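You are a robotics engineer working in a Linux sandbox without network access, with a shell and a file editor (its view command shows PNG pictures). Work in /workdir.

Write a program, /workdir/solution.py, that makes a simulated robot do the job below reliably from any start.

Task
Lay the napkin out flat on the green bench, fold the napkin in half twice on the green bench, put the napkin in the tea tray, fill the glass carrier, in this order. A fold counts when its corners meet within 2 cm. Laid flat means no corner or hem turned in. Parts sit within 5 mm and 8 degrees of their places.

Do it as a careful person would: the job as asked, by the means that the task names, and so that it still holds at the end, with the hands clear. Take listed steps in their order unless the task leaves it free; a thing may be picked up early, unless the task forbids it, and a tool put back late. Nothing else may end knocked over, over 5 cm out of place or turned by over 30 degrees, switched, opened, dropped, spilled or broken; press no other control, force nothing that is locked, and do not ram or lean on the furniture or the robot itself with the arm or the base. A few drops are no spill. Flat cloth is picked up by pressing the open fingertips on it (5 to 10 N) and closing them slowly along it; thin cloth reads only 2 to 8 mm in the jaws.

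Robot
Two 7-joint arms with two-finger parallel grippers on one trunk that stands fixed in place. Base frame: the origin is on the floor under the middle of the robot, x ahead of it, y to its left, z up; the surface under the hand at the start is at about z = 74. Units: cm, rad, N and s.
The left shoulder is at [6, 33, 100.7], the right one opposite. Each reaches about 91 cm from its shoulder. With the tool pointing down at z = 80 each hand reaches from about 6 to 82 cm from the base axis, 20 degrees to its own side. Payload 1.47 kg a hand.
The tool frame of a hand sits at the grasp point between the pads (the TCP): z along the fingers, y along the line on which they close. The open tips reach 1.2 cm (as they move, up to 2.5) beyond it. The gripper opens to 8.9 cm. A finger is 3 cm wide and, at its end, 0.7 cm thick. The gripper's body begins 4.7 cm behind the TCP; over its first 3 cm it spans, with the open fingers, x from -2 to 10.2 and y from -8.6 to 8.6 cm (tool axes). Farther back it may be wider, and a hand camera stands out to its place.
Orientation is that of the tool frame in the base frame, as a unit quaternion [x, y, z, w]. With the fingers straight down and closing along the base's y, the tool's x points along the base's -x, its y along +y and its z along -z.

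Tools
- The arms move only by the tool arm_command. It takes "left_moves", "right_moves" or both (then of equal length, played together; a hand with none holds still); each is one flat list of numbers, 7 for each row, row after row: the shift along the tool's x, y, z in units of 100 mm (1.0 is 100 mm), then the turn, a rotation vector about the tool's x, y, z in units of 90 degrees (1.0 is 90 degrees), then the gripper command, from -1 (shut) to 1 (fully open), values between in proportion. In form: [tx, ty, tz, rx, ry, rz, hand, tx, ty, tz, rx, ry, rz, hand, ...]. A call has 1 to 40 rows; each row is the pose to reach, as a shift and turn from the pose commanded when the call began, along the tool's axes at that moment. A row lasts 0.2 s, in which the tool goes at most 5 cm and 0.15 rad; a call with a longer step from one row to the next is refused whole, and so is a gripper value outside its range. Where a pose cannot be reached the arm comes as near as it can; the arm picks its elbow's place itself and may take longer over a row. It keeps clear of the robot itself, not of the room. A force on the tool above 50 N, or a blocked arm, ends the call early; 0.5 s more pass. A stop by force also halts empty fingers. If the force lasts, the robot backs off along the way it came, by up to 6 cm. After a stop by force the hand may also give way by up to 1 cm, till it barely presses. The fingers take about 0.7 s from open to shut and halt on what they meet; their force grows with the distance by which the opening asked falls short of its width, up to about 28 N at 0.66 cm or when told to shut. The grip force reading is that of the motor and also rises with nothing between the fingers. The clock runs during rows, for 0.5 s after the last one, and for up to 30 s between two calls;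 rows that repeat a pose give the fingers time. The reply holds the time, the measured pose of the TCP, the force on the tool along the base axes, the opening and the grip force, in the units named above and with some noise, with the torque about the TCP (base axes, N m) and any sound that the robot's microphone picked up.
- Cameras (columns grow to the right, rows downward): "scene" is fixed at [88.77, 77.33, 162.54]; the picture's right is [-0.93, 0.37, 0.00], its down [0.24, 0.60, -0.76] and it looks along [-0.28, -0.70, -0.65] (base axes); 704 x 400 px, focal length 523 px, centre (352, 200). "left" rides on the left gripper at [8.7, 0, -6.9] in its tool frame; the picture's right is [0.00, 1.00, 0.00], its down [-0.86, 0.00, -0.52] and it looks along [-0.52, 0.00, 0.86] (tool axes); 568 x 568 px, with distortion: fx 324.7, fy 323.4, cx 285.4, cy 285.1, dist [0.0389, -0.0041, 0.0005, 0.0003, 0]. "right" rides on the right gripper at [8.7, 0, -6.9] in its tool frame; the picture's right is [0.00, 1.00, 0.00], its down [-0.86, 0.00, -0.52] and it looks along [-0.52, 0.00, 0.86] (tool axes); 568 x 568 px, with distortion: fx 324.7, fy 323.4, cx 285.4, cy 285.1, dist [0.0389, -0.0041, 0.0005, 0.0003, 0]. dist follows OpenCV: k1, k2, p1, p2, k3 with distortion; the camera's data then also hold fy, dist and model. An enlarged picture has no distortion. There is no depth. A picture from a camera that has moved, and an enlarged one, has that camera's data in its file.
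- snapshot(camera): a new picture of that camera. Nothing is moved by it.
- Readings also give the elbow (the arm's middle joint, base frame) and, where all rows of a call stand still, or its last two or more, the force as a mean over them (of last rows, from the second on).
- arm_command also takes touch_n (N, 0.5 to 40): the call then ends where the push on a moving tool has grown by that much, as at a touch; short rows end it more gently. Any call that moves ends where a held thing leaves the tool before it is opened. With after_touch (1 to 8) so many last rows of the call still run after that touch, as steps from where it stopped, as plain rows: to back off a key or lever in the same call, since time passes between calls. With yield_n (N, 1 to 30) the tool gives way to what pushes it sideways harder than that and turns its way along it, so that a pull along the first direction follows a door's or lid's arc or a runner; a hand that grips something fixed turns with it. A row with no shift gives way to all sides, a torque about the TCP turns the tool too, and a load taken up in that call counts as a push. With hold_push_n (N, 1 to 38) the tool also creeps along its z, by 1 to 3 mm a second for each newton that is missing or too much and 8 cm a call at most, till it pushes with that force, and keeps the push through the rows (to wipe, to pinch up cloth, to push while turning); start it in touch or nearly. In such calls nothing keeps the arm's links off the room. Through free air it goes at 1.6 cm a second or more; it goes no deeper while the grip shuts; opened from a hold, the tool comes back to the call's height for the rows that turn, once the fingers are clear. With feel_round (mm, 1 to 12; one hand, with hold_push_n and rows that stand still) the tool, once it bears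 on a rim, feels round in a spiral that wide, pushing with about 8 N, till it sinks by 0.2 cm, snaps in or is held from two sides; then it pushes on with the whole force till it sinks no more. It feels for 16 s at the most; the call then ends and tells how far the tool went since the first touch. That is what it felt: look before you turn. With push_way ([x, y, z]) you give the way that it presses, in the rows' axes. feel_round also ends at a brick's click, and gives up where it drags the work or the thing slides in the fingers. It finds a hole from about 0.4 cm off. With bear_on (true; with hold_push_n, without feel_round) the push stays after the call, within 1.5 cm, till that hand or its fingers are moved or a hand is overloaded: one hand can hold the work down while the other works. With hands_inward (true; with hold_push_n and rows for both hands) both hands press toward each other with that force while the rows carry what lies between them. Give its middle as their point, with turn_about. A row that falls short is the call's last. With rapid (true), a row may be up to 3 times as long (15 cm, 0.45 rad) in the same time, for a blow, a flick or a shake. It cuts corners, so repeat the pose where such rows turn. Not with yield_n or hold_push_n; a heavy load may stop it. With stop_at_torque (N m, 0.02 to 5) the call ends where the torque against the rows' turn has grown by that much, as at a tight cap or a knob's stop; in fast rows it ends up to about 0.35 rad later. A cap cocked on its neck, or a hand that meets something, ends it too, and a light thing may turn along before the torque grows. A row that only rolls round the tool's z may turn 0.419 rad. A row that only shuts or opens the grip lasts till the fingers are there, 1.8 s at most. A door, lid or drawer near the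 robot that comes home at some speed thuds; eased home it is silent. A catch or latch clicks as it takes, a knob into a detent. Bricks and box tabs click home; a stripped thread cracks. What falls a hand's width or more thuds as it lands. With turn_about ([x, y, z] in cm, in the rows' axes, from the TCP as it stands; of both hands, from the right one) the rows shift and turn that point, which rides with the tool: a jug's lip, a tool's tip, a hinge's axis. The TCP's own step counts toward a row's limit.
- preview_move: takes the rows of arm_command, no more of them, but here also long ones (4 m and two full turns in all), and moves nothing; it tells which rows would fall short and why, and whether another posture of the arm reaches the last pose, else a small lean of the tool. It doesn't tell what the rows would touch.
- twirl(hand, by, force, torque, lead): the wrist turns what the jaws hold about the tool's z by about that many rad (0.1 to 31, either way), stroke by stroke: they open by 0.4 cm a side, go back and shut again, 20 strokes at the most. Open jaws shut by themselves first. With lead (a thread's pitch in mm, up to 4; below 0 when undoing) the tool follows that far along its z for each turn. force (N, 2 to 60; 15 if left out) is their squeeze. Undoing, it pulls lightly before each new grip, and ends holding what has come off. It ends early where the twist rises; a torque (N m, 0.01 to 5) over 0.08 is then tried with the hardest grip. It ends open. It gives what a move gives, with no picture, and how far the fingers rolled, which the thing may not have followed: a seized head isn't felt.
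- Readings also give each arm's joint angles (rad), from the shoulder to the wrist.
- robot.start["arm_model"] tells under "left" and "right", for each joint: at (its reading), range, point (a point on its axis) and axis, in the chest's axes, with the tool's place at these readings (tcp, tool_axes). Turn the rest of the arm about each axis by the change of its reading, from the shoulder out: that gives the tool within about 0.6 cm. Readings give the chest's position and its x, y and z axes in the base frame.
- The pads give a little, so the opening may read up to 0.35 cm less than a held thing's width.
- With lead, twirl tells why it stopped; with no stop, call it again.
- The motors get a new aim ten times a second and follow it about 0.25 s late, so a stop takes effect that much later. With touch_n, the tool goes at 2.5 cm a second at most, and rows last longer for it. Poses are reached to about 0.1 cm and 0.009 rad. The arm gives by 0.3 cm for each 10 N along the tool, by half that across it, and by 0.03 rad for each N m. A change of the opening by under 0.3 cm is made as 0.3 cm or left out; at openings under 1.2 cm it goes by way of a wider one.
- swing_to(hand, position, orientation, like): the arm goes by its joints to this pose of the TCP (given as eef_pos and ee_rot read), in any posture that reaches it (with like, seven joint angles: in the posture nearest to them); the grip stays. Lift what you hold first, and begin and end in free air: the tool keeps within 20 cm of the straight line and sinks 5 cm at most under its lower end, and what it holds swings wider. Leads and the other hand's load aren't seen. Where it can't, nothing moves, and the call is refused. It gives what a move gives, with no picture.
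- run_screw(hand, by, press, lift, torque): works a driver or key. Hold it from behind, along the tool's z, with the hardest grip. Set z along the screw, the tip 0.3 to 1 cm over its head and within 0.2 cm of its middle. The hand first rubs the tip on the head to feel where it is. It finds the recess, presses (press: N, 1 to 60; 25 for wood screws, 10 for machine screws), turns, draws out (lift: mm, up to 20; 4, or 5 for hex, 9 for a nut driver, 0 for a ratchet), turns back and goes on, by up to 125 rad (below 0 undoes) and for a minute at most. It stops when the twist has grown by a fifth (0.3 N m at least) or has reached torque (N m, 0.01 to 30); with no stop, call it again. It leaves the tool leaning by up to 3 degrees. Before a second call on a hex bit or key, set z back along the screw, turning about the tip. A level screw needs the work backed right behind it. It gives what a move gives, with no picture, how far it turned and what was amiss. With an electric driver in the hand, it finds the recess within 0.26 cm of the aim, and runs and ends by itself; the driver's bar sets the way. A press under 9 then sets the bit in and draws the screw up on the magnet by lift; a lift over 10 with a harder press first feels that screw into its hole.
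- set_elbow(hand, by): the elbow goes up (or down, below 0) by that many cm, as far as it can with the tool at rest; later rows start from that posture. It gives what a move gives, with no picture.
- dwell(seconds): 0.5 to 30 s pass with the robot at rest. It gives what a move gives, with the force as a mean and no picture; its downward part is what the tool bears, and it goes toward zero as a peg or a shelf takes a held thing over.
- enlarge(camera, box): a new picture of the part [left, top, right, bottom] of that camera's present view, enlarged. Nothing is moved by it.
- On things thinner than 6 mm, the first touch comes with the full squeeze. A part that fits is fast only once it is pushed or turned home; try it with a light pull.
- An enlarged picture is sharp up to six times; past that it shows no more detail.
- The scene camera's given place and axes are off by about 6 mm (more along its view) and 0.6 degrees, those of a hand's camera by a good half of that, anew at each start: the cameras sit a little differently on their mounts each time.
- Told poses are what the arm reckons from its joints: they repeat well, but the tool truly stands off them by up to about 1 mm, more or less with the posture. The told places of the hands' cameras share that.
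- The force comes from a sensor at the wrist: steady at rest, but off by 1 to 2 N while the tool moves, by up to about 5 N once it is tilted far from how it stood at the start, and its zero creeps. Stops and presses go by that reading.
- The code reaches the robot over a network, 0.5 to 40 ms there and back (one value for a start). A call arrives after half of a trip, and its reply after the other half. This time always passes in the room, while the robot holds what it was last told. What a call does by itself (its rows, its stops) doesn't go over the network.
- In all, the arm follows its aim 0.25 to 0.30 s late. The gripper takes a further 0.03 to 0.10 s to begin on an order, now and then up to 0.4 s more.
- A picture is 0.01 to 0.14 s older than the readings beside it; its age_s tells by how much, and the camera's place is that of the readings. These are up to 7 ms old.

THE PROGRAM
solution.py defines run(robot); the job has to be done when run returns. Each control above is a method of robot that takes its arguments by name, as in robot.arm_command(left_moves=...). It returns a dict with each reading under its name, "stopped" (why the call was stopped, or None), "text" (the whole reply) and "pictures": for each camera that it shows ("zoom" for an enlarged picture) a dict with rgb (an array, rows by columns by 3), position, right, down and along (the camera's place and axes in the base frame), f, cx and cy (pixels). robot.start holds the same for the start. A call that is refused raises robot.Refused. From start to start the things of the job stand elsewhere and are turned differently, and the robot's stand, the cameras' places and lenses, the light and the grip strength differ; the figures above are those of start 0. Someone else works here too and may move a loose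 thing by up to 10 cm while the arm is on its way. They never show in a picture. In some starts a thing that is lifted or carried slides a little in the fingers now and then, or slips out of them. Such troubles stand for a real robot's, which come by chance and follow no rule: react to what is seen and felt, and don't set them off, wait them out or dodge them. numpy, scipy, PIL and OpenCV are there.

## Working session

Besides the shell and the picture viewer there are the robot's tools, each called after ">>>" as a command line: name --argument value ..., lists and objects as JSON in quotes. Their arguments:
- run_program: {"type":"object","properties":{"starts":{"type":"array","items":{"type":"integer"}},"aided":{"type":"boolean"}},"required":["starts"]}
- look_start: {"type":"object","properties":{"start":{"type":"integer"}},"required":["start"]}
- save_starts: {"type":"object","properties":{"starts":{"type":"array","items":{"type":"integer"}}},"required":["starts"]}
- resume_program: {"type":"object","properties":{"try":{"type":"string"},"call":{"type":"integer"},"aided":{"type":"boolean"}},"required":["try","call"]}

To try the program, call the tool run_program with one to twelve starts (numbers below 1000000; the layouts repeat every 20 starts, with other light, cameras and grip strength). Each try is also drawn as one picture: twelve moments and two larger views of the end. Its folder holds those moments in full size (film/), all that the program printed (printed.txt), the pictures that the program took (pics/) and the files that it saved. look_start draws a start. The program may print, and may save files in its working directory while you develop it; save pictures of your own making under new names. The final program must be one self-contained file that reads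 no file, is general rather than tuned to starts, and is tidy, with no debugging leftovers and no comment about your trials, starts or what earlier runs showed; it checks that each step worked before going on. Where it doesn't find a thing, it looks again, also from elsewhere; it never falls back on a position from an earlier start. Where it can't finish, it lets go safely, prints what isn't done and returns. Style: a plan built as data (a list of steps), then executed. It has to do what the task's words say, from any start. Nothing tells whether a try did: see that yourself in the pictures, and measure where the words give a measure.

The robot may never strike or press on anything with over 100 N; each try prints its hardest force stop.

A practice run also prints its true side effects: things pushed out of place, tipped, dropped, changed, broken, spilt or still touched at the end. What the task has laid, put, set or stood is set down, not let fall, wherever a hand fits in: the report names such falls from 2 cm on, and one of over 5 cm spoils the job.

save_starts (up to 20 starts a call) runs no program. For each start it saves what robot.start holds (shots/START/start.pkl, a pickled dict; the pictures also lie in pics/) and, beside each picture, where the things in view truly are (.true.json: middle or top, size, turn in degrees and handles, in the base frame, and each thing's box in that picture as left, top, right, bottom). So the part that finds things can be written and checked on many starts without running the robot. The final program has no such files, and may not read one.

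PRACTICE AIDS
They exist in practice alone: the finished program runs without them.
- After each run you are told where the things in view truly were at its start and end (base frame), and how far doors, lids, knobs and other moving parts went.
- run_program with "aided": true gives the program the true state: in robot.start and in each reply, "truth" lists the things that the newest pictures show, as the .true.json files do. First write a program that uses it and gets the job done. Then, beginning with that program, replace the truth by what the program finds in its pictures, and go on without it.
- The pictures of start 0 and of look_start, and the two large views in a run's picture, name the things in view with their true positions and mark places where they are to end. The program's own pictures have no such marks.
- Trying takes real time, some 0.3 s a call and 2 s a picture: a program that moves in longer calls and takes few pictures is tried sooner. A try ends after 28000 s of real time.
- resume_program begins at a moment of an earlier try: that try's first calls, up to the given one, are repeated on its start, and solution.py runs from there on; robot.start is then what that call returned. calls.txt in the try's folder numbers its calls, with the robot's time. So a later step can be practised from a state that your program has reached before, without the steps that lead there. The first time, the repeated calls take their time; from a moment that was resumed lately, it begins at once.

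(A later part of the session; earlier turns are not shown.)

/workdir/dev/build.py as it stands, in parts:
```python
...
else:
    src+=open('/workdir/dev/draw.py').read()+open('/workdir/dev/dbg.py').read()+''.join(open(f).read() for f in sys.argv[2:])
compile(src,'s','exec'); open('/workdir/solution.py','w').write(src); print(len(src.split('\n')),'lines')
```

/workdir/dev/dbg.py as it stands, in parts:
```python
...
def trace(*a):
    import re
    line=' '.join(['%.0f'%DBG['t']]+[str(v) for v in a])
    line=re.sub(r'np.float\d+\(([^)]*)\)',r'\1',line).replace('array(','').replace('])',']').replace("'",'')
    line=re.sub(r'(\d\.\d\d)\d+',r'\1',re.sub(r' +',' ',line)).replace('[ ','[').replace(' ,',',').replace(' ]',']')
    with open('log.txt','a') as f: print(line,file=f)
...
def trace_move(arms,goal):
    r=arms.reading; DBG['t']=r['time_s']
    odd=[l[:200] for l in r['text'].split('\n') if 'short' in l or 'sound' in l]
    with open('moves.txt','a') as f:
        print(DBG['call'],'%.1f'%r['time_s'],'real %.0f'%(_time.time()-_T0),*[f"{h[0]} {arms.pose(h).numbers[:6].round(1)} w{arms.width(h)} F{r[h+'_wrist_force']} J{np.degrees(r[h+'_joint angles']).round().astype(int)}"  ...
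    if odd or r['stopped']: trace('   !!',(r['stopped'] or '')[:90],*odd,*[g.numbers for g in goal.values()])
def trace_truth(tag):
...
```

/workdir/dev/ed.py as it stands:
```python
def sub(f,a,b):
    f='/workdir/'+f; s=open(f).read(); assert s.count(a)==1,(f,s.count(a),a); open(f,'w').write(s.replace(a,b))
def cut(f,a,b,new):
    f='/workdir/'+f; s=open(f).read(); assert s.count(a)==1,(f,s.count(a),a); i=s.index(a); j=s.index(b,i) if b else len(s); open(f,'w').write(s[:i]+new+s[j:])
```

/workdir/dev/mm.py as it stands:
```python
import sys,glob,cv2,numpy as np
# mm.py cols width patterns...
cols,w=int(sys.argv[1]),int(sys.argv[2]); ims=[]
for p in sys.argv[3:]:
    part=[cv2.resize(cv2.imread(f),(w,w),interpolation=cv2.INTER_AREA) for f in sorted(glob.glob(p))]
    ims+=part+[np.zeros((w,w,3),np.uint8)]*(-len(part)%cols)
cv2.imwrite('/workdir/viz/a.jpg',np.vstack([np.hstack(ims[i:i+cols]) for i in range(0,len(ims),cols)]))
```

```bash
cd /workdir; for s in 81 82 84 86 87 88 91 94 95 97 99 100; do echo "== $s"; grep -E "DONE|FAIL|CHECK|^[0-9]+ (fold1|fold2|tray)|MOVED|!!|EXP|rooms|skew" runs/053_start$s/log.txt | sed -E 's/\[\[.*\]\]//; s/tries.*hem2/hem2/' | cut -c1-170; done
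```

```text
== 81
32 EXP {hem2: 1.4, push2: 10, aside3: 2.5, skew: 0.6}
32 rooms [3.96, 2.21, 3.77, 13.90, 15.22]
75 !! stopped in row 3 (right hand): the force on the tool changed by as much as was asked; the [47.07 3.93 110. 186.07 -0.23 0.1 0.] [50.75 -32.93 110.08 185.73 -0.1 -0.
116 skew -0.88
134 skew 0.10
134 DONE lay_flat
168 fold1 call 101  0.51 75.6 pairs [0.14 0.93 34.06]
168 CHECK None
207 fold2 call 120  0.27 76.4 pairs [0.33 1.17 3.]
207 CHECK None
236 tray call 137  0.26 76.9 pairs [0.84 0.93 2.14]
236 CHECK None
242 EXP {hem2: 1.4, push2: 8, aside3: 1.0, skew: 0.6}
242 rooms [3.96, 2.21, 3.77, 13.90, 15.22]
288 !! stopped in row 8 (left hand): the force on the tool changed by as much as was asked; the c [46.68 6.31 111.41 204.71 0.31 0.19 0.] [51.09 -35.42 111.55 293.57 0.25
309 !! stopped in row 2 (left hand): the held thing left the tool; the commanded pose is now the [62.59 0.91 79.11 174.96 0.22 -0.24 0.]
324 !! stopped in row 4 (right hand): the force on the tool changed by as much as was asked; the [48.46 1.55 108.75 185.73 0.11 0.01 0.] [49.77 -32.53 108.76 275.43 -0.07
387 !! stopped in row 7 (left hand): the force on the tool changed by as much as was asked; the c [46.91 6.51 111.54 172.32 0. 0. 0.] [51.06 -35.29 111.44 215.64 0.04 0.2
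412 !! stopped in row 4 (right hand): the force on the tool changed by as much as was asked; the [47.97 4.29 109.03 185.73 -0.22 -0.24 0.] [50.2 -34.56 109.17 263.51 0.09
449 skew 1.25
465 skew -0.10
465 DONE lay_flat
500 fold1 call 288  0.51 75.4 pairs [0.32 0.91 34.21]
500 CHECK None
536 fold2 call 307  0.32 76.2 pairs [3.07 3.37 10.31]
536 CHECK its edges do not meet
== 82
17 EXP {hem2: 0.8, push2: 10, aside3: 2.5, skew: 0.6}
17 rooms [3.71, 0.97, 1.14, 12.51, 11.64]
69 !! stopped in row 4 (left hand): the force on the tool changed by as much as was asked; the c [47.3 5.17 111.58 177.48 0. 0. 0.] [50.09 -32.19 111.57 181.49 0.23 0.12 
94 !! stopped in row 5 (left hand): the force on the tool changed by as much as was asked; the c [46.34 6.3 108.97 183.9 -0.23 -0.12 0.] [51.36 -35.39 108.95 96.16 0.08 0
177 !! stopped in row 6 (left hand): the force on the tool changed by as much as was asked; the c [47.51 5.12 111.59 199.34 0. 0. 0.] [50.15 -31.98 111.61 180.8 -0.23 -0.
203 !! stopped in row 3 (left hand): the force on the tool changed by as much as was asked; the c [48.41 6.51 108.87 269.19 0.08 -0.24 0.] [48.97 -31.6 108.91 183.78 -0.2
243 !! stopped in row 4 (right hand): the force on the tool changed by as much as was asked; the [47.5 4.65 111.37 204.49 0.07 -0.34 0.] [49.89 -31.43 111.64 185.27 0.22 
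272 !! stopped in row 3 (right hand): the force on the tool changed by as much as was asked; the [47.77 3.87 111.59 193.33 -0.14 0.21 0.] [50.04 -30.83 111.59 189.06 -0.0
314 !! stopped in row 6 (right hand): the force on the tool changed by as much as was asked; the [47.43 6.31 111.51 145.56 0.03 0.11 0.] [50.23 -33.23 111.52 217.7 -0.18 
340 !! stopped in row 6 (left hand): the force on the tool changed by as much as was asked; the c [47.24 6.17 110.01 183.78 0.12 -0.23 0.] [50.23 -32.92 109.91 184.13 -0.
370 !! stopped in row 3 (right hand): the force on the tool changed by as much as was asked; the [47.36 5.37 109.94 184.36 -0.12 0.11 0.] [50.11 -32.23 109.98 183.9 0.11 
412 skew -1.07
427 skew -0.16
427 DONE lay_flat
468 fold1 call 252  0.5 75.6 pairs [0.99 2.77 33.4]
468 CHECK None
505 fold2 call 271  0.25 77.9 pairs [1.12 2.87 6.1]
505 CHECK None
== 84
2 MOVED glass carrier [59.4, 1.0, 80.7] 0 call 3
4 MOVED glass carrier [61.5, -1.5, 80.7] 0 call 5
40 EXP {hem2: 1.4, push2: 8, aside3: 2.5, skew: 0.6}
40 rooms [1.88, 3.81, 6.81, 16.23, 14.85]
108 !! stopped in row 4 (left hand): the force on the tool changed by as much as was asked; the c [50.29 -8.61 111.78 162.27 9.45 -10.19 0.] [46.78 -44.9 111.58 164.02 -0
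171 !! stopped in row 3 (right hand): the force on the tool changed by as much as was asked; the [51.65 -7.44 108.95 174.13 7.95 -8.45 0.] [45.35 -48.54 108.82 89.6 0.24 
213 skew 1.07
229 skew 0.04
229 DONE lay_flat
272 fold1 call 143  0.52 76.3 pairs [0.73 2.3 34.11]
272 CHECK None
315 fold2 call 163  0.32 76.7 pairs [1.31 7.72 12.18]
315 CHECK its edges do not meet
322 EXP {hem2: 0.8, push2: 10, aside3: 1.0, skew: 0.6}
322 rooms [1.88, 3.81, 6.81, 16.23, 14.85]
387 !! stopped in row 4 (left hand): the force on the tool changed by as much as was asked; the c [50.41 -6.85 111.71 146.86 9.72 -10.44 0.] [46.74 -46.41 111.48 171.17 -
416 !! stopped in row 5 (left hand): the force on the tool changed by as much as was asked; the c [50.33 -7.72 111.81 158.76 9.18 -10.25 0.] [46.63 -45.71 111.52 199.11 -
447 !! stopped in row 4 (left hand): the force on the tool changed by as much as was asked; the c [50.58 -5.67 111.78 158.22 8.32 -8.38 0.] [46.78 -47.8 111.48 185.5 -0.2
474 !! stopped in row 4 (right hand): the force on the tool changed by as much as was asked; the [50.47 -6.76 111.72 160.68 8.14 -8.25 0.] [46.7 -46.7 111.53 165.41 0.23 
512 !! stopped in row 4 (right hand): the force on the tool changed by as much as was asked; the [49.96 -9.39 111.84 173.28 10.69 -12.15 0.] [47.06 -43.74 111.57 180.57 0
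542 !! stopped in row 3 (left hand): the force on the tool changed by as much as was asked; the c [50.44 -7.05 110.14 173.89 8.39 -8.73 0.] [46.77 -46.35 109.84 174.04 -0
569 !! stopped in row 4 (right hand): the force on the tool changed by as much as was asked; the [50.26 -9.58 110.14 -4.73 9.01 -10.15 0.] [46.86 -43.73 109.97 174.04 0.1
584 FAIL the napkin did not come to lie flat
== 86
16 EXP {hem2: 0.8, push2: 10, aside3: 1.0, skew: 0.6}
16 rooms [2.10, 4.52, 2.79, 11.15, 13.89]
70 !! stopped in row 4 (right hand): the force on the tool changed by as much as was asked; the [48.25 -11.32 111.68 168.02 11.53 -13.71 0.] [48.65 -46.96 111.56 172.43 0
106 !! stopped in row 3 (right hand): the force on the tool changed by as much as was asked; the [48.47 -9.5 110.14 180.35 8.99 -10.65 0.] [48.76 -49.02 110.05 179.89 0.1
136 !! stopped in row 3 (right hand): the force on the tool changed by as much as was asked; the [48.31 -10.04 110.09 0. 9.31 -10.69 0.] [48.77 -48.23 110.01 179.89 -0.11
190 !! stopped in row 2 (right hand): the force on the tool changed by as much as was asked; the [48.04 -10.01 110.23 179.77 9.29 -10.82 0.] [48.73 -48.49 109.97 179.89 -
245 !! stopped in row 3 (right hand): the force on the tool changed by as much as was asked; the [48.29 -9.9 110.16 180.12 9.2 -10.33 0.] [48.7 -48.48 110.07 180. -0.11 -
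302 !! stopped in row 3 (left hand): the force on the tool changed by as much as was asked; the c [48.32 -10.83 110.13 179.77 10.09 -12.44 0.] [48.52 -47.44 109.93 179.77
360 !! stopped in row 3 (right hand): the force on the tool changed by as much as was asked; the [48.28 -9.75 110.23 180.12 8.97 -10.44 0.] [48.64 -48.78 110.05 180.34 0.
416 !! stopped in row 3 (left hand): the force on the tool changed by as much as was asked; the c [48.44 -9.43 110.11 180. 7.69 -8.95 0.] [48.73 -49.35 109.93 180. 0. 0.1
452 skew -1.15
467 skew 0.55
467 DONE lay_flat
506 fold1 call 298  0.51 75.2 pairs [0.5 1.4 33.8]
506 CHECK None
552 fold2 call 319  0.26 76.6 pairs [0.3 1.08 3.11]
552 CHECK None
584 tray call 338  0.21 77.8 pairs [0.61 1. 3.85]
584 CHECK its edges do not meet
== 87
15 EXP {hem2: 0.8, push2: 8, aside3: 1.0, skew: 0.6}
15 rooms [5.96, 2.55, 0.82, 11.07, 12.17]
75 !! stopped in row 6 (left hand): the force on the tool changed by as much as was asked; the c [48.09 -10.13 110.15 179.77 9.17 -10.71 0.] [48.86 -44.52 110.05 180.11 0
105 !! stopped in row 2 (left hand): the force on the tool changed by as much as was asked; the c [48.51 -8. 110.12 180.23 7.82 -8.82 0.] [48.76 -46.6 109.98 180.23 0.34 
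162 !! stopped in row 3 (left hand): the force on the tool changed by as much as was asked; the c [48.56 -7.71 110.15 180.23 6.79 -7.45 0.] [48.78 -47.12 110.01 180.46 -0
210 !! stopped in row 3 (right hand): the force on the tool changed by as much as was asked; the [49.68 -5.42 109.03 268.7 5.61 -5.91 0.] [47.39 -47.18 108.89 179.66 0.34
215 MOVED tea tray [42.3, -60.4, 75.1] 0 call 123
225 tray now [42.32 -60.59 -14.21] [42.1 -59.82 -15.66]
267 !! stopped in row 3 (right hand): the force on the tool changed by as much as was asked; the [48.32 -8.84 110.08 180. 8.27 -9.3 0.] [48.62 -46.73 109.92 180.34 0.11 -
324 !! stopped in row 3 (left hand): the force on the tool changed by as much as was asked; the c [48.29 -8.86 109.81 180. 8.04 -9.19 0.] [48.81 -46.94 109.95 180.34 -0.3
379 !! stopped in row 3 (left hand): the force on the tool changed by as much as was asked; the c [48.37 -8.87 110.12 179.77 7.67 -8.97 0.] [48.64 -46.63 109.9 180.11 0.3
437 !! stopped in row 3 (left hand): the force on the tool changed by as much as was asked; the c [48.43 -8.86 110.16 179.65 7.55 -9.2 0.] [48.61 -46.78 109.84 180.34 0.1
494 !! stopped in row 3 (left hand): the force on the tool changed by as much as was asked; the c [48.35 -9.16 110.04 180.12 8.16 -9.06 0.] [48.72 -46.72 109.98 180.34 0.
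553 !! stopped in row 3 (left hand): the force on the tool changed by as much as was asked; the c [48.38 -8.9 110.08 180. 7.7 -9.3 0.] [48.71 -46.87 110.05 180.11 0.11 -0
570 FAIL the napkin did not come to lie flat
== 88
21 EXP {hem2: 1.4, push2: 8, aside3: 2.5, skew: 0.6}
21 rooms [1.14, 4.29, 14.68, 12.67, 1.35]
66 !! stopped in row 4 (left hand): the force on the tool changed by as much as was asked; the c [47.74 -1.55 108.94 179.89 -0.23 0.11 0.] [49.81 -39.3 108.93 91.38 -0.08
125 !! stopped in row 3 (left hand): the force on the tool changed by as much as was asked; the c [49.59 0.89 109.17 75.71 0.05 -0.25 0.] [47.99 -38.2 109.22 180. 0.23 0.
179 !! stopped in row 2 (right hand): the force on the tool changed by as much as was asked; the [48.79 -0.07 110.07 180.11 -0.11 -0.11 0.] [48.77 -38.54 110.01 179.66 0.
239 !! stopped in row 2 (right hand): the force on the tool changed by as much as was asked; the [48.78 -0.12 109.78 180.23 0. -0.23 0.] [48.7 -38.33 109.93 180. 0.34 -0.
296 !! stopped in row 2 (left hand): the force on the tool changed by as much as was asked; the c [49.9 2.03 108.87 83.11 -0.17 -0.15 0.] [47.99 -38.8 108.95 180.11 0. 0.
350 !! stopped in row 2 (right hand): the force on the tool changed by as much as was asked; the [48.8 -0.05 110.05 180.34 0.12 -0.23 0.] [48.63 -38.48 109.95 180. 0.11 -
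414 !! stopped in row 3 (right hand): the force on the tool changed by as much as was asked; the [48.65 0.06 109.92 180. 0. -0.11 0.] [48.74 -38.47 109.89 179.66 0.11 -0.
477 !! stopped in row 2 (left hand): the force on the tool changed by as much as was asked; the c [48.75 -0.38 109.81 180.11 -0.11 -0.11 0.] [48.76 -38.3 109.96 179.77 0.
538 !! stopped in row 3 (right hand): the force on the tool changed by as much as was asked; the [49.65 1.76 108.99 80.02 0.16 -0.01 0.] [47.82 -38.84 109.07 179.89 0.34 
575 FAIL the napkin did not come to lie flat
== 91
47 FAIL the tray, the carrier or the glasses were not found
108 FAIL the tray, the carrier or the glasses were not found
162 FAIL the tray, the carrier or the glasses were not found
222 FAIL the tray, the carrier or the glasses were not found
270 FAIL the tray, the carrier or the glasses were not found
328 FAIL the tray, the carrier or the glasses were not found
376 FAIL the tray, the carrier or the glasses were not found
433 FAIL the tray, the carrier or the glasses were not found
== 94
35 EXP {hem2: 0.8, push2: 8, aside3: 2.5, skew: 0.6}
35 rooms [1.79, 12.95, 11.58, 2.10, 1.65]
148 !! stopped in row 2 (right hand): the force on the tool changed by as much as was asked; the [49.03 -7.29 109.09 179.88 6.53 -7.47 0.] [51.46 -47.78 109. 98.76 -0.16 
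179 !! stopped in row 2 (right hand): the force on the tool changed by as much as was asked; the [48.84 -4.89 108.84 76.91 4.18 -4.15 0.] [51.42 -45.69 108.68 179.54 -0.2
234 !! stopped in row 2 (left hand): the force on the tool changed by as much as was asked; the c [50.14 -7.55 110.19 179.88 8.14 -8.84 0.] [50.28 -45.85 109.92 180.11 -0
274 tray now [43.4 -59.37 14.05] [44.14 -59.45 13.9]
274 skew -0.70
291 skew 0.41
291 DONE lay_flat
328 tray now [44. -59.73 14.26] [43.4 -59.37 14.05]
330 fold1 call 170  0.5 75.6 pairs [0.42 1.14 33.51]
330 CHECK None
368 fold2 call 189  0.26 76.8 pairs [1.06 1.44 2.17]
368 CHECK None
398 tray call 207  0.23 77.7 pairs [0.73 1.12 1.84]
398 CHECK None
404 EXP {hem2: 1.4, push2: 10, aside3: 1.0, skew: 0.6}
404 rooms [1.81, 12.98, 11.61, 2.11, 1.67]
489 MOVED glass carrier [53.0, -1.1, 80.7] 0 call 264
491 !! stopped in row 4 (left hand): the arm was blocked (forearm on something outside); the comm [63.68 -24.18 78.11 113.95 18.12 -39.07 0.]
501 !! stopped in row 3 (left hand): the arm was blocked; the commanded pose is now the measured [64.96 -23.16 76.56 114.35 17.31 -38.27 3.2]
522 !! stopped in row 3 (left hand): the arm was blocked; the commanded pose is now the measured [64.97 -23.17 76.56 113.57 16.79 -38.5 3.2]
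530 !! stopped in row 3 (left hand): the arm was blocked; the commanded pose is now the measured [64.81 -23.1 76.56 113.58 16.8 -38.49 3.2]
552 !! stopped in row 3 (left hand): the arm was blocked (forearm on something outside); the comm [64.36 -24.38 78.85 114.2 18.75 -39.55 0.]
570 FAIL the napkin did not come to lie flat
== 95
19 EXP {hem2: 0.8, push2: 10, aside3: 1.0, skew: 0.6}
19 rooms [3.55, 2.59, 3.76, 12.40, 14.85]
95 !! stopped in row 7 (right hand): the force on the tool changed by as much as was asked; the [51.77 7.16 111.62 172.43 -0.11 0.01 0.] [51.72 -35.05 111.57 208.96 0.36 
111 !! left hand out of reach, approached as far as the arm can: row 7 (row 7: the arm would meet the other arm; short by 2.8 cm and 0.34 rad) [45.07 -15.28 81.98 218.94 
112 !! left hand out of reach, approached as far as the arm can: row 1 (row 1: the arm would meet the other arm; short by 2.9 cm and 0.34 rad) [45.07 -15.28 81.98 218.94 
116 !! left hand out of reach, approached as far as the arm can: row 6 (row 6: the arm would meet the other arm; short by 0.6 cm and 0.07 rad) [45.03 -15.34 81.98 218.88 
117 !! left hand out of reach, approached as far as the arm can: row 1 (row 1: the arm would meet the other arm; short by 1.8 cm and 0.19 rad) [45.03 -15.34 81.98 218.88 
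121 !! left hand out of reach, approached as far as the arm can: row 7 (row 7: the arm would meet the other arm; short by 3.1 cm and 0.33 rad) [45.02 -15.28 81.98 219.03 
122 !! left hand out of reach, approached as far as the arm can: row 1 (row 1: the arm would meet the other arm; short by 3.0 cm and 0.33 rad) [45.02 -15.28 81.98 219.03 
127 !! left hand out of reach, approached as far as the arm can: row 6 (row 6: the arm would meet the other arm; short by 0.4 cm and 0.05 rad) [45.03 -15.31 81.98 218.87 
128 !! left hand out of reach, approached as far as the arm can: row 1 (row 1: the arm would meet the other arm; short by 1.7 cm and 0.19 rad) [45.03 -15.31 81.98 218.87 
132 !! left hand out of reach, approached as far as the arm can: row 7 (row 7: the arm would meet the other arm; short by 3.2 cm and 0.34 rad) [45.06 -15.32 81.98 218.93 
133 !! left hand out of reach, approached as far as the arm can: row 1 (row 1: the arm would meet the other arm; short by 3.2 cm and 0.34 rad) [45.06 -15.32 81.98 218.93 
137 !! left hand out of reach, approached as far as the arm can: row 7 (row 7: the arm would meet the other arm; short by 3.2 cm and 0.34 rad) [45.08 -15.33 81.98 218.61 
138 !! left hand out of reach, approached as far as the arm can: row 1 (row 1: the arm would meet the other arm; short by 3.2 cm and 0.34 rad) [45.08 -15.33 81.98 218.61 
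155 !! stopped in row 7 (right hand): the force on the tool changed by as much as was asked; the [51.58 5.65 111.54 181.26 0.35 -0.34 0.] [51.92 -33.32 111.57 206.71 0. 0
183 !! stopped in row 4 (right hand): the force on the tool changed by as much as was asked; the [50.68 3.98 108.94 180.23 -0. 0.23 0.] [52.98 -34. 108.92 92.75 -0. 0.16 
222 skew 0.96
238 skew 0.15
238 DONE lay_flat
275 fold1 call 146  0.52 75.5 pairs [0.59 0.83 34.1]
275 CHECK None
312 fold2 call 164  0.28 75.8 pairs [0.99 1.94 4.32]
312 CHECK None
320 EXP {hem2: 0.8, push2: 8, aside3: 1.0, skew: 0.6}
320 rooms [3.55, 2.59, 3.76, 12.40, 14.85]
356 !! stopped in row 2 (left hand): the held thing left the tool; the commanded pose is now the [56.88 -9.58 79.13 117.99 0.45 -0.14 0.]
373 !! stopped in row 5 (left hand): the force on the tool changed by as much as was asked; the c [51.73 6.4 111.58 199.45 0.23 0.04 0.] [51.8 -34.29 111.53 206.24 -0.31 
398 !! stopped in row 4 (right hand): the force on the tool changed by as much as was asked; the [51.71 6.12 111.39 196.91 0.13 -0.1 0.] [51.85 -34.09 111.56 202.15 0.09 
423 !! stopped in row 3 (right hand): the force on the tool changed by as much as was asked; the [51.7 6.5 111.42 189.76 -0.12 0.1 0.] [51.74 -34.11 111.53 196.1 0.03 -0.
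485 !! stopped in row 7 (right hand): the force on the tool changed by as much as was asked; the [51.79 7.06 111.62 215.75 0.07 0.14 0.] [51.82 -35.03 111.5 325.56 -0.29 
510 !! stopped in row 3 (right hand): the force on the tool changed by as much as was asked; the [52.5 6.33 109.08 253.33 0.09 0.07 0.] [51.13 -33.02 109.19 180.11 0. -0.
542 !! stopped in row 4 (left hand): the force on the tool changed by as much as was asked; the c [51.82 4.61 109.95 179.89 -0. -0.23 0.] [51.86 -32.3 110.04 180.11 0. -0
583 FAIL the napkin did not come to lie flat
== 97
17 EXP {hem2: 0.8, push2: 10, aside3: 2.5, skew: 0.6}
17 rooms [1.02, 0.56, 1.51, 12.91, 12.50]
56 !! stopped in row 3 (right hand): the force on the tool changed by as much as was asked; the [48.76 5.9 109.87 180. 0. -0.34 0.] [48.8 -31.16 109.97 179.77 0.23 0.23 0
98 skew -0.92
113 skew 0.43
113 DONE lay_flat
147 fold1 call 90  0.5 75.5 pairs [0.41 0.51 34.]
147 CHECK None
202 fold2 call 111  0.27 75.7 pairs [0.62 1.5 2.61]
202 CHECK None
230 tray call 128  0.25 77.6 pairs [0.71 1.22 2.71]
230 CHECK None
238 EXP {hem2: 0.8, push2: 8, aside3: 1.0, skew: 0.6}
238 rooms [1.02, 0.56, 1.51, 12.91, 12.50]
302 !! stopped in row 1 (left hand): the held thing left the tool; the commanded pose is now the [48.8 -0.03 110. 180. 0. 0. 0.] [48.7 -24.93 110. 327.8 0. 0. 0.]
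330 !! stopped in row 3 (right hand): the force on the tool changed by as much as was asked; the [48.6 7.34 109.99 180.11 0.11 -0.34 0.] [48.9 -32.22 110.02 327.59 0.11 -
360 !! stopped in row 4 (right hand): the force on the tool changed by as much as was asked; the [48.71 7.37 111.61 209.66 -0.01 0.47 0.] [48.66 -32.67 111.62 204.71 0.19
398 !! stopped in row 4 (right hand): the force on the tool changed by as much as was asked; the [49.8 4.71 108.83 179.77 -0. -0.11 0.] [47.65 -32.3 108.8 273.24 -0.07 -0
463 !! stopped in row 3 (left hand): the force on the tool changed by as much as was asked; the c [48.79 6.2 109.97 179.77 0.11 -0. 0.] [48.64 -31.31 109.97 180.11 0.23 -
501 skew 1.26
517 skew 0.16
517 DONE lay_flat
557 fold1 call 317  0.51 75.5 pairs [0.1 0.73 33.61]
557 CHECK None
597 fold2 call 335  0.26 76.3 pairs [0.36 1.02 1.84]
597 CHECK None
630 tray call 355  0.19 78.9 pairs [0.36 0.45 1.22]
630 CHECK its edges do not meet
== 99
18 EXP {hem2: 1.4, push2: 10, aside3: 1.0, skew: 0.6}
18 rooms [4.57, 3.52, 5.63, 12.30, 16.26]
65 !! stopped in row 4 (right hand): the force on the tool changed by as much as was asked; the [47.21 -13.42 109.11 179.88 10.11 -12.54 0.] [49.75 -51.64 108.9 92.59 0.1
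105 skew 1.15
119 skew 0.08
119 DONE lay_flat
154 fold1 call 94  0.52 75.8 pairs [0.46 2.7 34.36]
154 CHECK None
194 !! left hand out of reach, approached as far as the arm can: row 3 (row 3: the arm would meet the other arm; short by 2.3 cm and 0.0 rad) [31.58 -32.81 94. -1.57 33.6
195 !! left hand out of reach, approached as far as the arm can: row 1 (row 1: the arm would meet the other arm; short by 4.0 cm and 0.0 rad) [31.61 -34.98 94. -1.69 33.8
196 !! left hand out of reach, approached as far as the arm can: row 1 (row 1: the arm would meet the other arm; short by 8.1 cm and 0.14 rad) [38. 36. 102. 60. 0. 0. 3.]
196 !! left hand out of reach, approached as far as the arm can: row 1 (row 1: the arm would meet the other arm; short by 4.5 cm and 0.0 rad) [31.58 -34.95 94. -1.69 33.8
197 !! left hand out of reach, approached as far as the arm can: row 1 (row 1: the arm would meet the other arm; short by 8.1 cm and 0.14 rad) [38. 36. 102. 60. 0. 0. 3.]
199 !! left hand out of reach, approached as far as the arm can: row 1 (row 1: the arm would meet the other arm; short by 1.3 cm and 0.0 rad) [31.6 -34.95 94. -1.69 33.83
202 fold2 call 121  0.29 76.1 pairs [0.3 1.85 7.85]
202 CHECK None
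207 EXP {hem2: 0.8, push2: 8, aside3: 1.0, skew: 0.6}
207 rooms [4.57, 3.52, 5.63, 12.30, 16.26]
221 !! stopped in row 1 (left hand): the force on the tool changed by as much as was asked; the c [48.03 -14.2 110.46 0.12 12.47 -16.7 0.] [48.91 -48.07 110.12 27.18 -0.2
251 !! stopped in row 4 (left hand): the force on the tool changed by as much as was asked; the c [48.25 -12.97 111.75 177.79 12.59 -15.67 0.] [48.82 -50.08 111.55 195.29
279 !! stopped in row 3 (right hand): the force on the tool changed by as much as was asked; the [48.3 -12.5 111.72 169.16 12.51 -15.77 0.] [48.65 -50.56 111.57 194.95 0.
307 !! stopped in row 3 (right hand): the force on the tool changed by as much as was asked; the [48.16 -12.37 111.76 161. 11.46 -13.82 0.] [48.63 -50.75 111.55 195.74 0.
333 !! stopped in row 3 (left hand): the force on the tool changed by as much as was asked; the c [48.14 -12.72 111.85 162.95 12.28 -15.93 0.] [48.67 -50.06 111.64 194.93
373 !! stopped in row 5 (right hand): the force on the tool changed by as much as was asked; the [48.29 -13.63 110.18 180. 12.21 -15.66 0.] [48.84 -49.37 109.92 179.54 -0
401 !! stopped in row 3 (left hand): the force on the tool changed by as much as was asked; the c [48.2 -12.45 110.18 180. 11.5 -13.8 0.] [48.8 -50.7 109.77 179.89 -0.11 
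458 !! stopped in row 3 (right hand): the force on the tool changed by as much as was asked; the [48.22 -13.24 110.11 180.12 11.18 -14.26 0.] [48.81 -49.67 110. 180. -0.3
472 MOVED chai glass [34.8, -5.7, 78.0] 0 call 278
504 !! stopped in row 2 (right hand): the held thing left the tool; the commanded pose is now the [36.9 -15.33 79.13 81.08 0.46 -0.36 0.] [32.6 -42.43 79.13 189.52 0.35 -
532 !! stopped in row 4 (right hand): the force on the tool changed by as much as was asked; the [49.36 -11.73 109.15 87.71 10.33 -12.08 0.] [47.48 -49.49 108.88 180. 0.3
574 FAIL the napkin did not come to lie flat
== 100
43 EXP {hem2: 0.8, push2: 10, aside3: 2.5, skew: 0.6}
43 rooms [5.51, 1.11, 4.31, 9.85, 15.03]
101 !! stopped in row 4 (left hand): the force on the tool changed by as much as was asked; the c [48.71 -1.36 110.18 181.83 1.39 -1.01 0.] [49.92 -37.49 109.98 182.18 0.
140 skew -0.43
140 DONE lay_flat
185 fold1 call 99  0.51 75.6 pairs [0.32 0.63 34.01]
185 CHECK None
244 fold2 call 118  0.26 76.6 pairs [0.51 1.17 1.9]
244 CHECK None
274 tray call 137  0.21 78.8 pairs [1.16 1.68 2.51]
274 CHECK its edges do not meet
279 EXP {hem2: 0.8, push2: 10, aside3: 2.5, skew: 0.6}
279 rooms [5.51, 1.11, 4.31, 9.85, 15.03]
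290 !! stopped in row 1 (right hand): the held thing left the tool; the commanded pose is now the [52.87 -42.9 94. 60.77 0.37 -0.18 0.]
378 !! stopped in row 3 (right hand): the force on the tool changed by as much as was asked; the [48.53 -0.66 111.69 168.62 3.22 -2.39 0.] [49.95 -38.29 111.61 318.89 -0.
422 !! stopped in row 2 (right hand): the force on the tool changed by as much as was asked; the [48.69 -2.12 109.91 182.06 2.46 -2.94 0.] [50.09 -36.43 110.01 182.18 -0.
472 !! stopped in row 3 (left hand): the force on the tool changed by as much as was asked; the c [48.74 0.06 109.92 181.95 0.12 -0.46 0.] [50.09 -38.36 110.01 181.72 -0.
528 !! stopped in row 4 (left hand): the force on the tool changed by as much as was asked; the c [48.7 0.42 109.92 181.95 -0.34 -0.12 0.] [50.01 -38.69 110.04 182.18 0.0
568 !! stopped in row 4 (left hand): the force on the tool changed by as much as was asked; the c [48.53 -0.27 111.67 200.73 1.55 -1.46 0.] [49.94 -38.3 111.65 184.01 0.3
581 FAIL the napkin did not come to lie flat
```

```bash
cd /workdir && python3 - <<'E'
exec(open('dev/ed.py').read())
sub('dev/dbg.py',"if odd or r['stopped']: trace(","if odd or r['stopped'] and not ('as was asked' in r['stopped'] and min(g.z for g in goal.values())>100): trace(")
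E
for s in 81 82 84 86 94 95 97 99 100; do echo "== $s"; grep -E "sides|gathered|shut |hung way|^[0-9]+ +landed|^[0-9]+ (fold1|fold2|tray call)| up call" runs/053_start$s/log.txt | sed -E 's/call [0-9]+//' | cut -c1-190 | awk '/fold1/{p=1} p{print} /fold2/{p=0}'; done
```

```text
== 81
168 fold1  [[52.0, -32.4, 74.1], [51.9, -31.5, 74.3], [48.8, 1.5, 74.2], [48.7, 1.5, 74.1]] 0.51 75.6 pairs [0.14 0.93 34.06]
176 sides [34.16 -16.29] [50.9 -15.23] 185.94
186 gathered [1.8, 1.88]  [[53.2, -27.9, 74.1], [52.9, -26.9, 74.3], [49.4, -2.4, 74.2], [49.2, -2.3, 74.1]] 0.39 77.7 pairs [0.24 1.06 25.91]
187 shut [0.32, 0.36]  [[52.7, -27.9, 74.1], [52.4, -26.9, 74.4], [49.2, -2.8, 74.2], [49.0, -2.7, 74.1]] 0.38 78.1 pairs [0.24 1.09 25.47]
190 hung way 276  [[47.5, 1.9, 74.6], [48.1, -0.4, 76.6], [47.8, 1.9, 76.3], [47.4, 1.8, 75.8]] 0.07 92.8 pairs [0.65 1.21 3.11]
196 landed  [[48.5, -8.9, 74.1], [49.6, -11.8, 74.1], [49.0, -9.9, 74.3], [48.6, -9.8, 74.2]] 0.21 78.6 pairs [0.42 0.91 3.1]
207 fold2  [[47.6, -8.3, 74.1], [48.9, -11.0, 74.1], [46.9, -9.5, 74.3], [47.2, -9.4, 74.2]] 0.27 76.4 pairs [0.33 1.17 3.]
500 fold1  [[48.0, 3.2, 74.1], [51.7, -30.5, 74.1], [51.8, -30.8, 74.1], [48.3, 2.4, 74.4]] 0.51 75.4 pairs [0.32 0.91 34.21]
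507 sides [34.17 -15.71] [51.24 -13.92] 185.77
516 gathered [1.8, 1.72]  [[48.2, -0.2, 74.1], [51.9, -26.8, 74.1], [52.1, -27.1, 74.1], [48.5, -1.0, 74.4]] 0.4 77.8 pairs [0.36 0.91 27.18]
518 shut [0.72, 1.04]  [[47.8, 0.0, 74.1], [51.1, -26.7, 74.1], [51.2, -27.0, 74.1], [48.2, -0.8, 74.4]] 0.39 78.0 pairs [0.32 0.94 27.21]
520 hung way 276  [[40.2, 6.0, 74.2], [42.9, 1.7, 74.1], [47.8, 0.1, 76.4], [45.5, 2.4, 75.4]] 0.1 92.6 pairs [2.99 3.4 9.87]
526 landed  [[40.3, -3.5, 74.3], [43.2, -7.0, 74.2], [48.5, -9.9, 74.5], [46.4, -7.5, 74.2]] 0.26 78.3 pairs [3.2 3.24 10.4]
536 fold2  [[40.7, -2.9, 74.3], [43.4, -6.4, 74.2], [48.7, -9.4, 74.6], [46.7, -7.1, 74.2]] 0.32 76.2 pairs [3.07 3.37 10.31]
== 82
468 fold1  [[48.6, -30.8, 74.1], [51.3, -30.4, 74.6], [49.0, 2.6, 74.5], [48.1, 2.5, 74.1]] 0.5 75.6 pairs [0.99 2.77 33.4]
476 sides [33.79 -14.28] [50.71 -13.61] 184.27
485 gathered [1.63, 1.71]  [[48.6, -28.2, 74.1], [52.2, -25.5, 74.1], [50.1, -1.5, 74.5], [49.3, -1.6, 74.1]] 0.39 77.9 pairs [0.9 4.5 26.75]
487 shut [0.34, 0.23]  [[47.2, -28.4, 74.1], [51.0, -26.0, 74.1], [49.5, -1.4, 74.5], [48.7, -1.5, 74.1]] 0.39 77.9 pairs [0.9 4.49 27.1]
489 hung way 274  [[44.2, 2.4, 75.9], [47.5, 1.2, 76.8], [48.2, 4.1, 76.7], [46.4, 1.9, 76.1]] 0.09 92.6 pairs [1.48 2.26 4.42]
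494 landed  [[48.7, -11.5, 74.4], [50.1, -13.3, 74.1], [49.5, -8.6, 74.3], [48.1, -8.5, 74.1]] 0.23 78.5 pairs [1.42 2.3 5.2]
505 fold2  [[47.7, -12.5, 74.9], [49.6, -14.5, 74.1], [47.2, -9.3, 74.2], [46.1, -9.5, 74.1]] 0.25 77.9 pairs [1.12 2.87 6.1]
== 84
272 fold1  [[50.3, -9.6, 74.1], [44.4, -43.2, 74.1], [46.7, -43.3, 74.1], [50.7, -10.2, 74.2]] 0.52 76.3 pairs [0.73 2.3 34.11]
279 sides [32.07 -24.86] [49.73 -26.46] 174.46
296 gathered [1.84, 1.8]  [[50.3, -13.1, 74.1], [43.6, -41.5, 74.1], [47.7, -39.8, 74.1], [50.6, -13.7, 74.2]] 0.42 76.9 pairs [0.68 4.44 29.18]
297 shut [0.92, 0.96]  [[50.2, -13.5, 74.1], [43.2, -41.4, 74.1], [47.6, -39.4, 74.1], [50.4, -14.1, 74.2]] 0.41 77.0 pairs [0.64 4.83 28.76]
299 hung way 264  [[45.2, -7.0, 74.1], [43.9, -13.3, 74.1], [49.9, -11.5, 76.2], [49.2, -9.7, 75.9]] 0.08 91.8 pairs [1.95 5.15 6.84]
304 landed  [[41.9, -12.6, 74.1], [41.9, -22.7, 74.0], [49.6, -22.3, 74.1], [49.5, -21.1, 74.2]] 0.28 77.5 pairs [1.21 7.71 12.38]
315 fold2  [[42.2, -12.4, 74.1], [42.0, -22.6, 74.0], [49.7, -22.0, 74.1], [49.6, -20.7, 74.2]] 0.32 76.7 pairs [1.31 7.72 12.18]
== 86
506 fold1  [[50.2, -12.2, 75.2], [49.3, -11.8, 74.2], [49.8, -45.6, 74.3], [50.1, -45.2, 74.3]] 0.51 75.2 pairs [0.5 1.4 33.8]
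513 sides [33.81 -29.29] [50.61 -28.7] 180.36
532 gathered [1.73, 1.68]  [[50.6, -15.7, 75.2], [49.8, -15.4, 74.1], [51.2, -41.7, 74.3], [51.4, -41.3, 74.3]] 0.4 77.5 pairs [0.45 1.39 26.34]
534 shut [0.45, 0.35]  [[51.0, -16.5, 75.2], [50.2, -16.1, 74.2], [51.1, -40.9, 74.3], [51.3, -40.4, 74.2]] 0.38 77.9 pairs [0.55 1.34 24.82]
536 hung way 270  [[51.5, -9.1, 77.7], [50.7, -10.5, 77.2], [50.6, -13.3, 76.8], [50.0, -13.2, 77.8]] 0.08 92.9 pairs [1.17 1.69 4.39]
541 landed  [[51.2, -22.6, 75.0], [50.2, -22.6, 74.1], [49.8, -25.1, 74.1], [49.8, -25.5, 74.1]] 0.2 78.3 pairs [0.4 1.35 3.34]
552 fold2  [[49.7, -22.5, 74.9], [49.0, -22.3, 74.1], [49.3, -25.1, 74.1], [49.3, -25.4, 74.1]] 0.26 76.6 pairs [0.3 1.08 3.11]
== 94
330 fold1  [[51.2, -45.0, 75.0], [51.6, -44.9, 75.1], [51.8, -12.2, 74.6], [51.0, -11.5, 74.2]] 0.5 75.6 pairs [0.42 1.14 33.51]
337 sides [35.38 -27.64] [52.27 -28.26] 180.20
345 gathered [1.72, 1.67]  [[52.2, -41.4, 74.4], [52.5, -41.2, 74.4], [52.3, -15.9, 74.6], [51.5, -15.2, 74.2]] 0.39 77.1 pairs [0.36 1.14 26.21]
351 shut [0.68, 0.33]  [[51.6, -41.3, 74.4], [51.9, -40.9, 74.4], [52.0, -16.1, 74.5], [51.3, -15.5, 74.1]] 0.38 77.4 pairs [0.5 1. 25.8]
353 hung way 270  [[50.2, -13.8, 75.4], [50.6, -13.7, 76.8], [50.5, -10.9, 77.0], [49.6, -11.2, 76.4]] 0.07 92.1 pairs [1.12 1.46 3.33]
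358 landed  [[49.5, -21.7, 74.1], [50.2, -23.5, 74.1], [50.4, -22.6, 74.8], [49.5, -22.2, 74.5]] 0.22 77.8 pairs [0.64 1.03 1.93]
368 fold2  [[48.9, -21.2, 74.1], [49.7, -23.0, 74.1], [48.5, -23.0, 74.9], [47.6, -22.6, 74.5]] 0.26 76.8 pairs [1.06 1.44 2.17]
== 95
275 fold1  [[52.8, 4.2, 74.6], [52.6, -29.6, 74.6], [52.7, -29.9, 75.1], [52.6, 3.4, 74.5]] 0.52 75.5 pairs [0.59 0.83 34.1]
280 sides [36.81 -13.75] [54.14 -13.15] 180.62
290 gathered [1.72, 1.56]  [[53.3, 0.0, 74.5], [54.0, -24.8, 74.6], [54.2, -25.0, 75.1], [53.1, -0.8, 74.6]] 0.39 78.2 pairs [0.57 0.83 25.02]
292 shut [0.99, 0.29]  [[53.5, -0.4, 74.5], [53.3, -25.1, 74.6], [53.4, -25.3, 75.0], [53.3, -1.2, 74.6]] 0.38 78.4 pairs [0.46 0.83 24.91]
295 hung way 271  [[54.2, 5.0, 76.7], [51.7, 1.6, 76.7], [52.1, 1.0, 76.7], [53.1, 4.8, 77.2]] 0.07 93.0 pairs [0.72 1.22 4.52]
300 landed  [[55.0, -7.9, 74.4], [51.1, -9.6, 74.0], [53.0, -9.9, 74.1], [54.0, -8.4, 74.6]] 0.22 78.7 pairs [1.14 1.87 4.27]
312 fold2  [[55.2, -7.6, 74.4], [51.2, -9.2, 74.1], [53.1, -9.6, 74.1], [54.3, -8.0, 74.5]] 0.28 75.8 pairs [0.99 1.94 4.32]
== 97
147 fold1  [[49.9, -30.5, 74.1], [49.9, -30.0, 74.2], [50.2, 3.5, 74.2], [49.8, 3.5, 74.1]] 0.5 75.5 pairs [0.41 0.51 34.]
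156 sides [33.67 -12.7] [50.78 -13.27] 180.11
178 gathered [1.81, 1.85]  [[51.2, -26.5, 74.1], [51.3, -25.2, 74.2], [50.2, -0.3, 74.2], [49.7, -0.2, 74.1]] 0.4 77.8 pairs [0.52 1.31 26.34]
184 shut [0.33, 0.3]  [[50.5, -26.6, 74.1], [50.6, -25.3, 74.2], [50.2, -0.6, 74.3], [49.7, -0.4, 74.1]] 0.39 77.9 pairs [0.57 1.31 26.21]
186 hung way 270  [[50.5, 3.8, 75.1], [50.2, 2.1, 76.9], [49.6, 4.0, 76.7], [48.8, 3.9, 76.6]] 0.06 92.9 pairs [0.81 1.85 2.49]
191 landed  [[50.9, -6.5, 74.1], [51.1, -9.1, 74.1], [49.8, -7.4, 74.3], [49.2, -7.6, 74.3]] 0.22 78.4 pairs [0.63 1.44 2.61]
202 fold2  [[51.2, -6.4, 74.1], [51.4, -9.0, 74.1], [50.1, -7.4, 74.3], [49.5, -7.5, 74.2]] 0.27 75.7 pairs [0.62 1.5 2.61]
557 fold1  [[50.7, 5.1, 74.1], [49.8, -28.5, 74.1], [49.8, -28.5, 74.2], [50.5, 4.4, 74.2]] 0.51 75.5 pairs [0.1 0.73 33.61]
563 sides [33.74 -12.13] [51.11 -12.15] 178.30
573 gathered [1.7, 1.78]  [[49.6, 2.0, 74.1], [50.2, -24.7, 74.1], [50.2, -24.6, 74.2], [49.6, 1.3, 74.2]] 0.4 78.0 pairs [0.14 0.71 26.71]
579 shut [0.33, 0.22]  [[49.4, 1.2, 74.1], [49.5, -24.5, 74.1], [49.6, -24.4, 74.1], [49.3, 0.3, 74.2]] 0.37 78.2 pairs [0.14 0.91 25.7]
582 hung way 268  [[51.3, 2.8, 76.9], [50.3, 3.0, 76.7], [50.5, 0.8, 77.0], [51.1, 4.4, 78.2]] 0.07 93.4 pairs [1.04 2.07 3.84]
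587 landed  [[50.3, -7.0, 74.1], [49.4, -7.8, 74.1], [50.0, -8.8, 74.1], [49.7, -7.9, 74.3]] 0.22 78.7 pairs [0.37 0.97 1.82]
597 fold2  [[50.8, -6.8, 74.1], [49.9, -7.6, 74.1], [50.4, -8.6, 74.1], [50.2, -7.6, 74.3]] 0.26 76.3 pairs [0.36 1.02 1.84]
== 99
154 fold1  [[49.4, -14.8, 74.3], [47.5, -48.7, 74.2], [50.1, -48.0, 74.4], [49.5, -14.4, 74.5]] 0.52 75.8 pairs [0.46 2.7 34.36]
162 sides [32.93 -32.1] [50.96 -31.71] 180.00
178 gathered [1.73, 1.66]  [[50.2, -19.1, 74.3], [48.4, -45.5, 74.4], [51.8, -43.4, 74.3], [50.2, -18.8, 74.5]] 0.41 77.1 pairs [0.36 4. 26.76]
180 shut [1.15, 0.26]  [[50.2, -19.2, 74.3], [47.9, -45.7, 74.4], [51.2, -43.7, 74.2], [50.2, -18.9, 74.5]] 0.4 77.2 pairs [0.36 3.86 26.9]
182 hung way 270  [[49.3, -13.5, 77.1], [44.0, -15.8, 74.9], [47.2, -16.0, 76.9], [47.1, -9.8, 77.1]] 0.08 92.0 pairs [3.27 3.78 7.1]
188 landed  [[49.2, -24.7, 74.4], [41.6, -26.1, 74.2], [48.3, -26.3, 74.1], [49.2, -24.6, 74.5]] 0.24 77.5 pairs [0.14 1.86 7.75]
202 fold2  [[49.6, -24.5, 74.3], [42.0, -25.8, 74.2], [48.7, -26.1, 74.1], [49.7, -24.3, 74.5]] 0.29 76.1 pairs [0.3 1.85 7.85]
== 100
185 fold1  [[51.2, -36.5, 74.2], [51.4, -35.9, 74.2], [50.3, -2.5, 74.1], [50.2, -2.8, 74.1]] 0.51 75.6 pairs [0.32 0.63 34.01]
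193 sides [34.23 -19.45] [51.3 -19.52] 181.88
219 gathered [1.85, 1.78]  [[52.4, -32.3, 74.3], [52.4, -31.5, 74.2], [50.6, -6.5, 74.1], [50.7, -6.7, 74.1]] 0.4 77.2 pairs [0.22 0.81 25.86]
225 shut [0.32, 0.32]  [[51.0, -33.0, 74.3], [51.1, -32.1, 74.2], [50.6, -7.1, 74.1], [50.5, -7.0, 74.1]] 0.39 77.5 pairs [0.14 0.91 26.01]
228 hung way 272  [[50.1, -3.7, 75.2], [49.9, -4.2, 76.6], [49.0, -2.6, 76.6], [49.0, -2.6, 76.1]] 0.07 92.2 pairs [0.5 1.5 2.09]
234 landed  [[50.7, -13.2, 74.1], [50.6, -15.1, 74.1], [49.9, -13.9, 74.3], [49.8, -13.4, 74.2]] 0.22 77.9 pairs [0.52 0.93 1.9]
244 fold2  [[50.6, -12.1, 74.1], [50.6, -14.0, 74.1], [49.5, -13.0, 74.3], [49.5, -12.5, 74.2]] 0.26 76.6 pairs [0.51 1.17 1.9]
```

```bash
cd /workdir && python3 dev/mm.py 4 480 'runs/053_start*/d*_fold2.jpg'; ls runs/053_start*/d*_fold2.jpg
```

```text
runs/053_start100/d16_fold2.jpg
runs/053_start81/d17_fold2.jpg
runs/053_start81/d52_fold2.jpg
runs/053_start82/d44_fold2.jpg
runs/053_start84/d22_fold2.jpg
runs/053_start86/d47_fold2.jpg
runs/053_start94/d26_fold2.jpg
runs/053_start95/d27_fold2.jpg
runs/053_start97/d16_fold2.jpg
runs/053_start97/d57_fold2.jpg
runs/053_start99/d17_fold2.jpg
```

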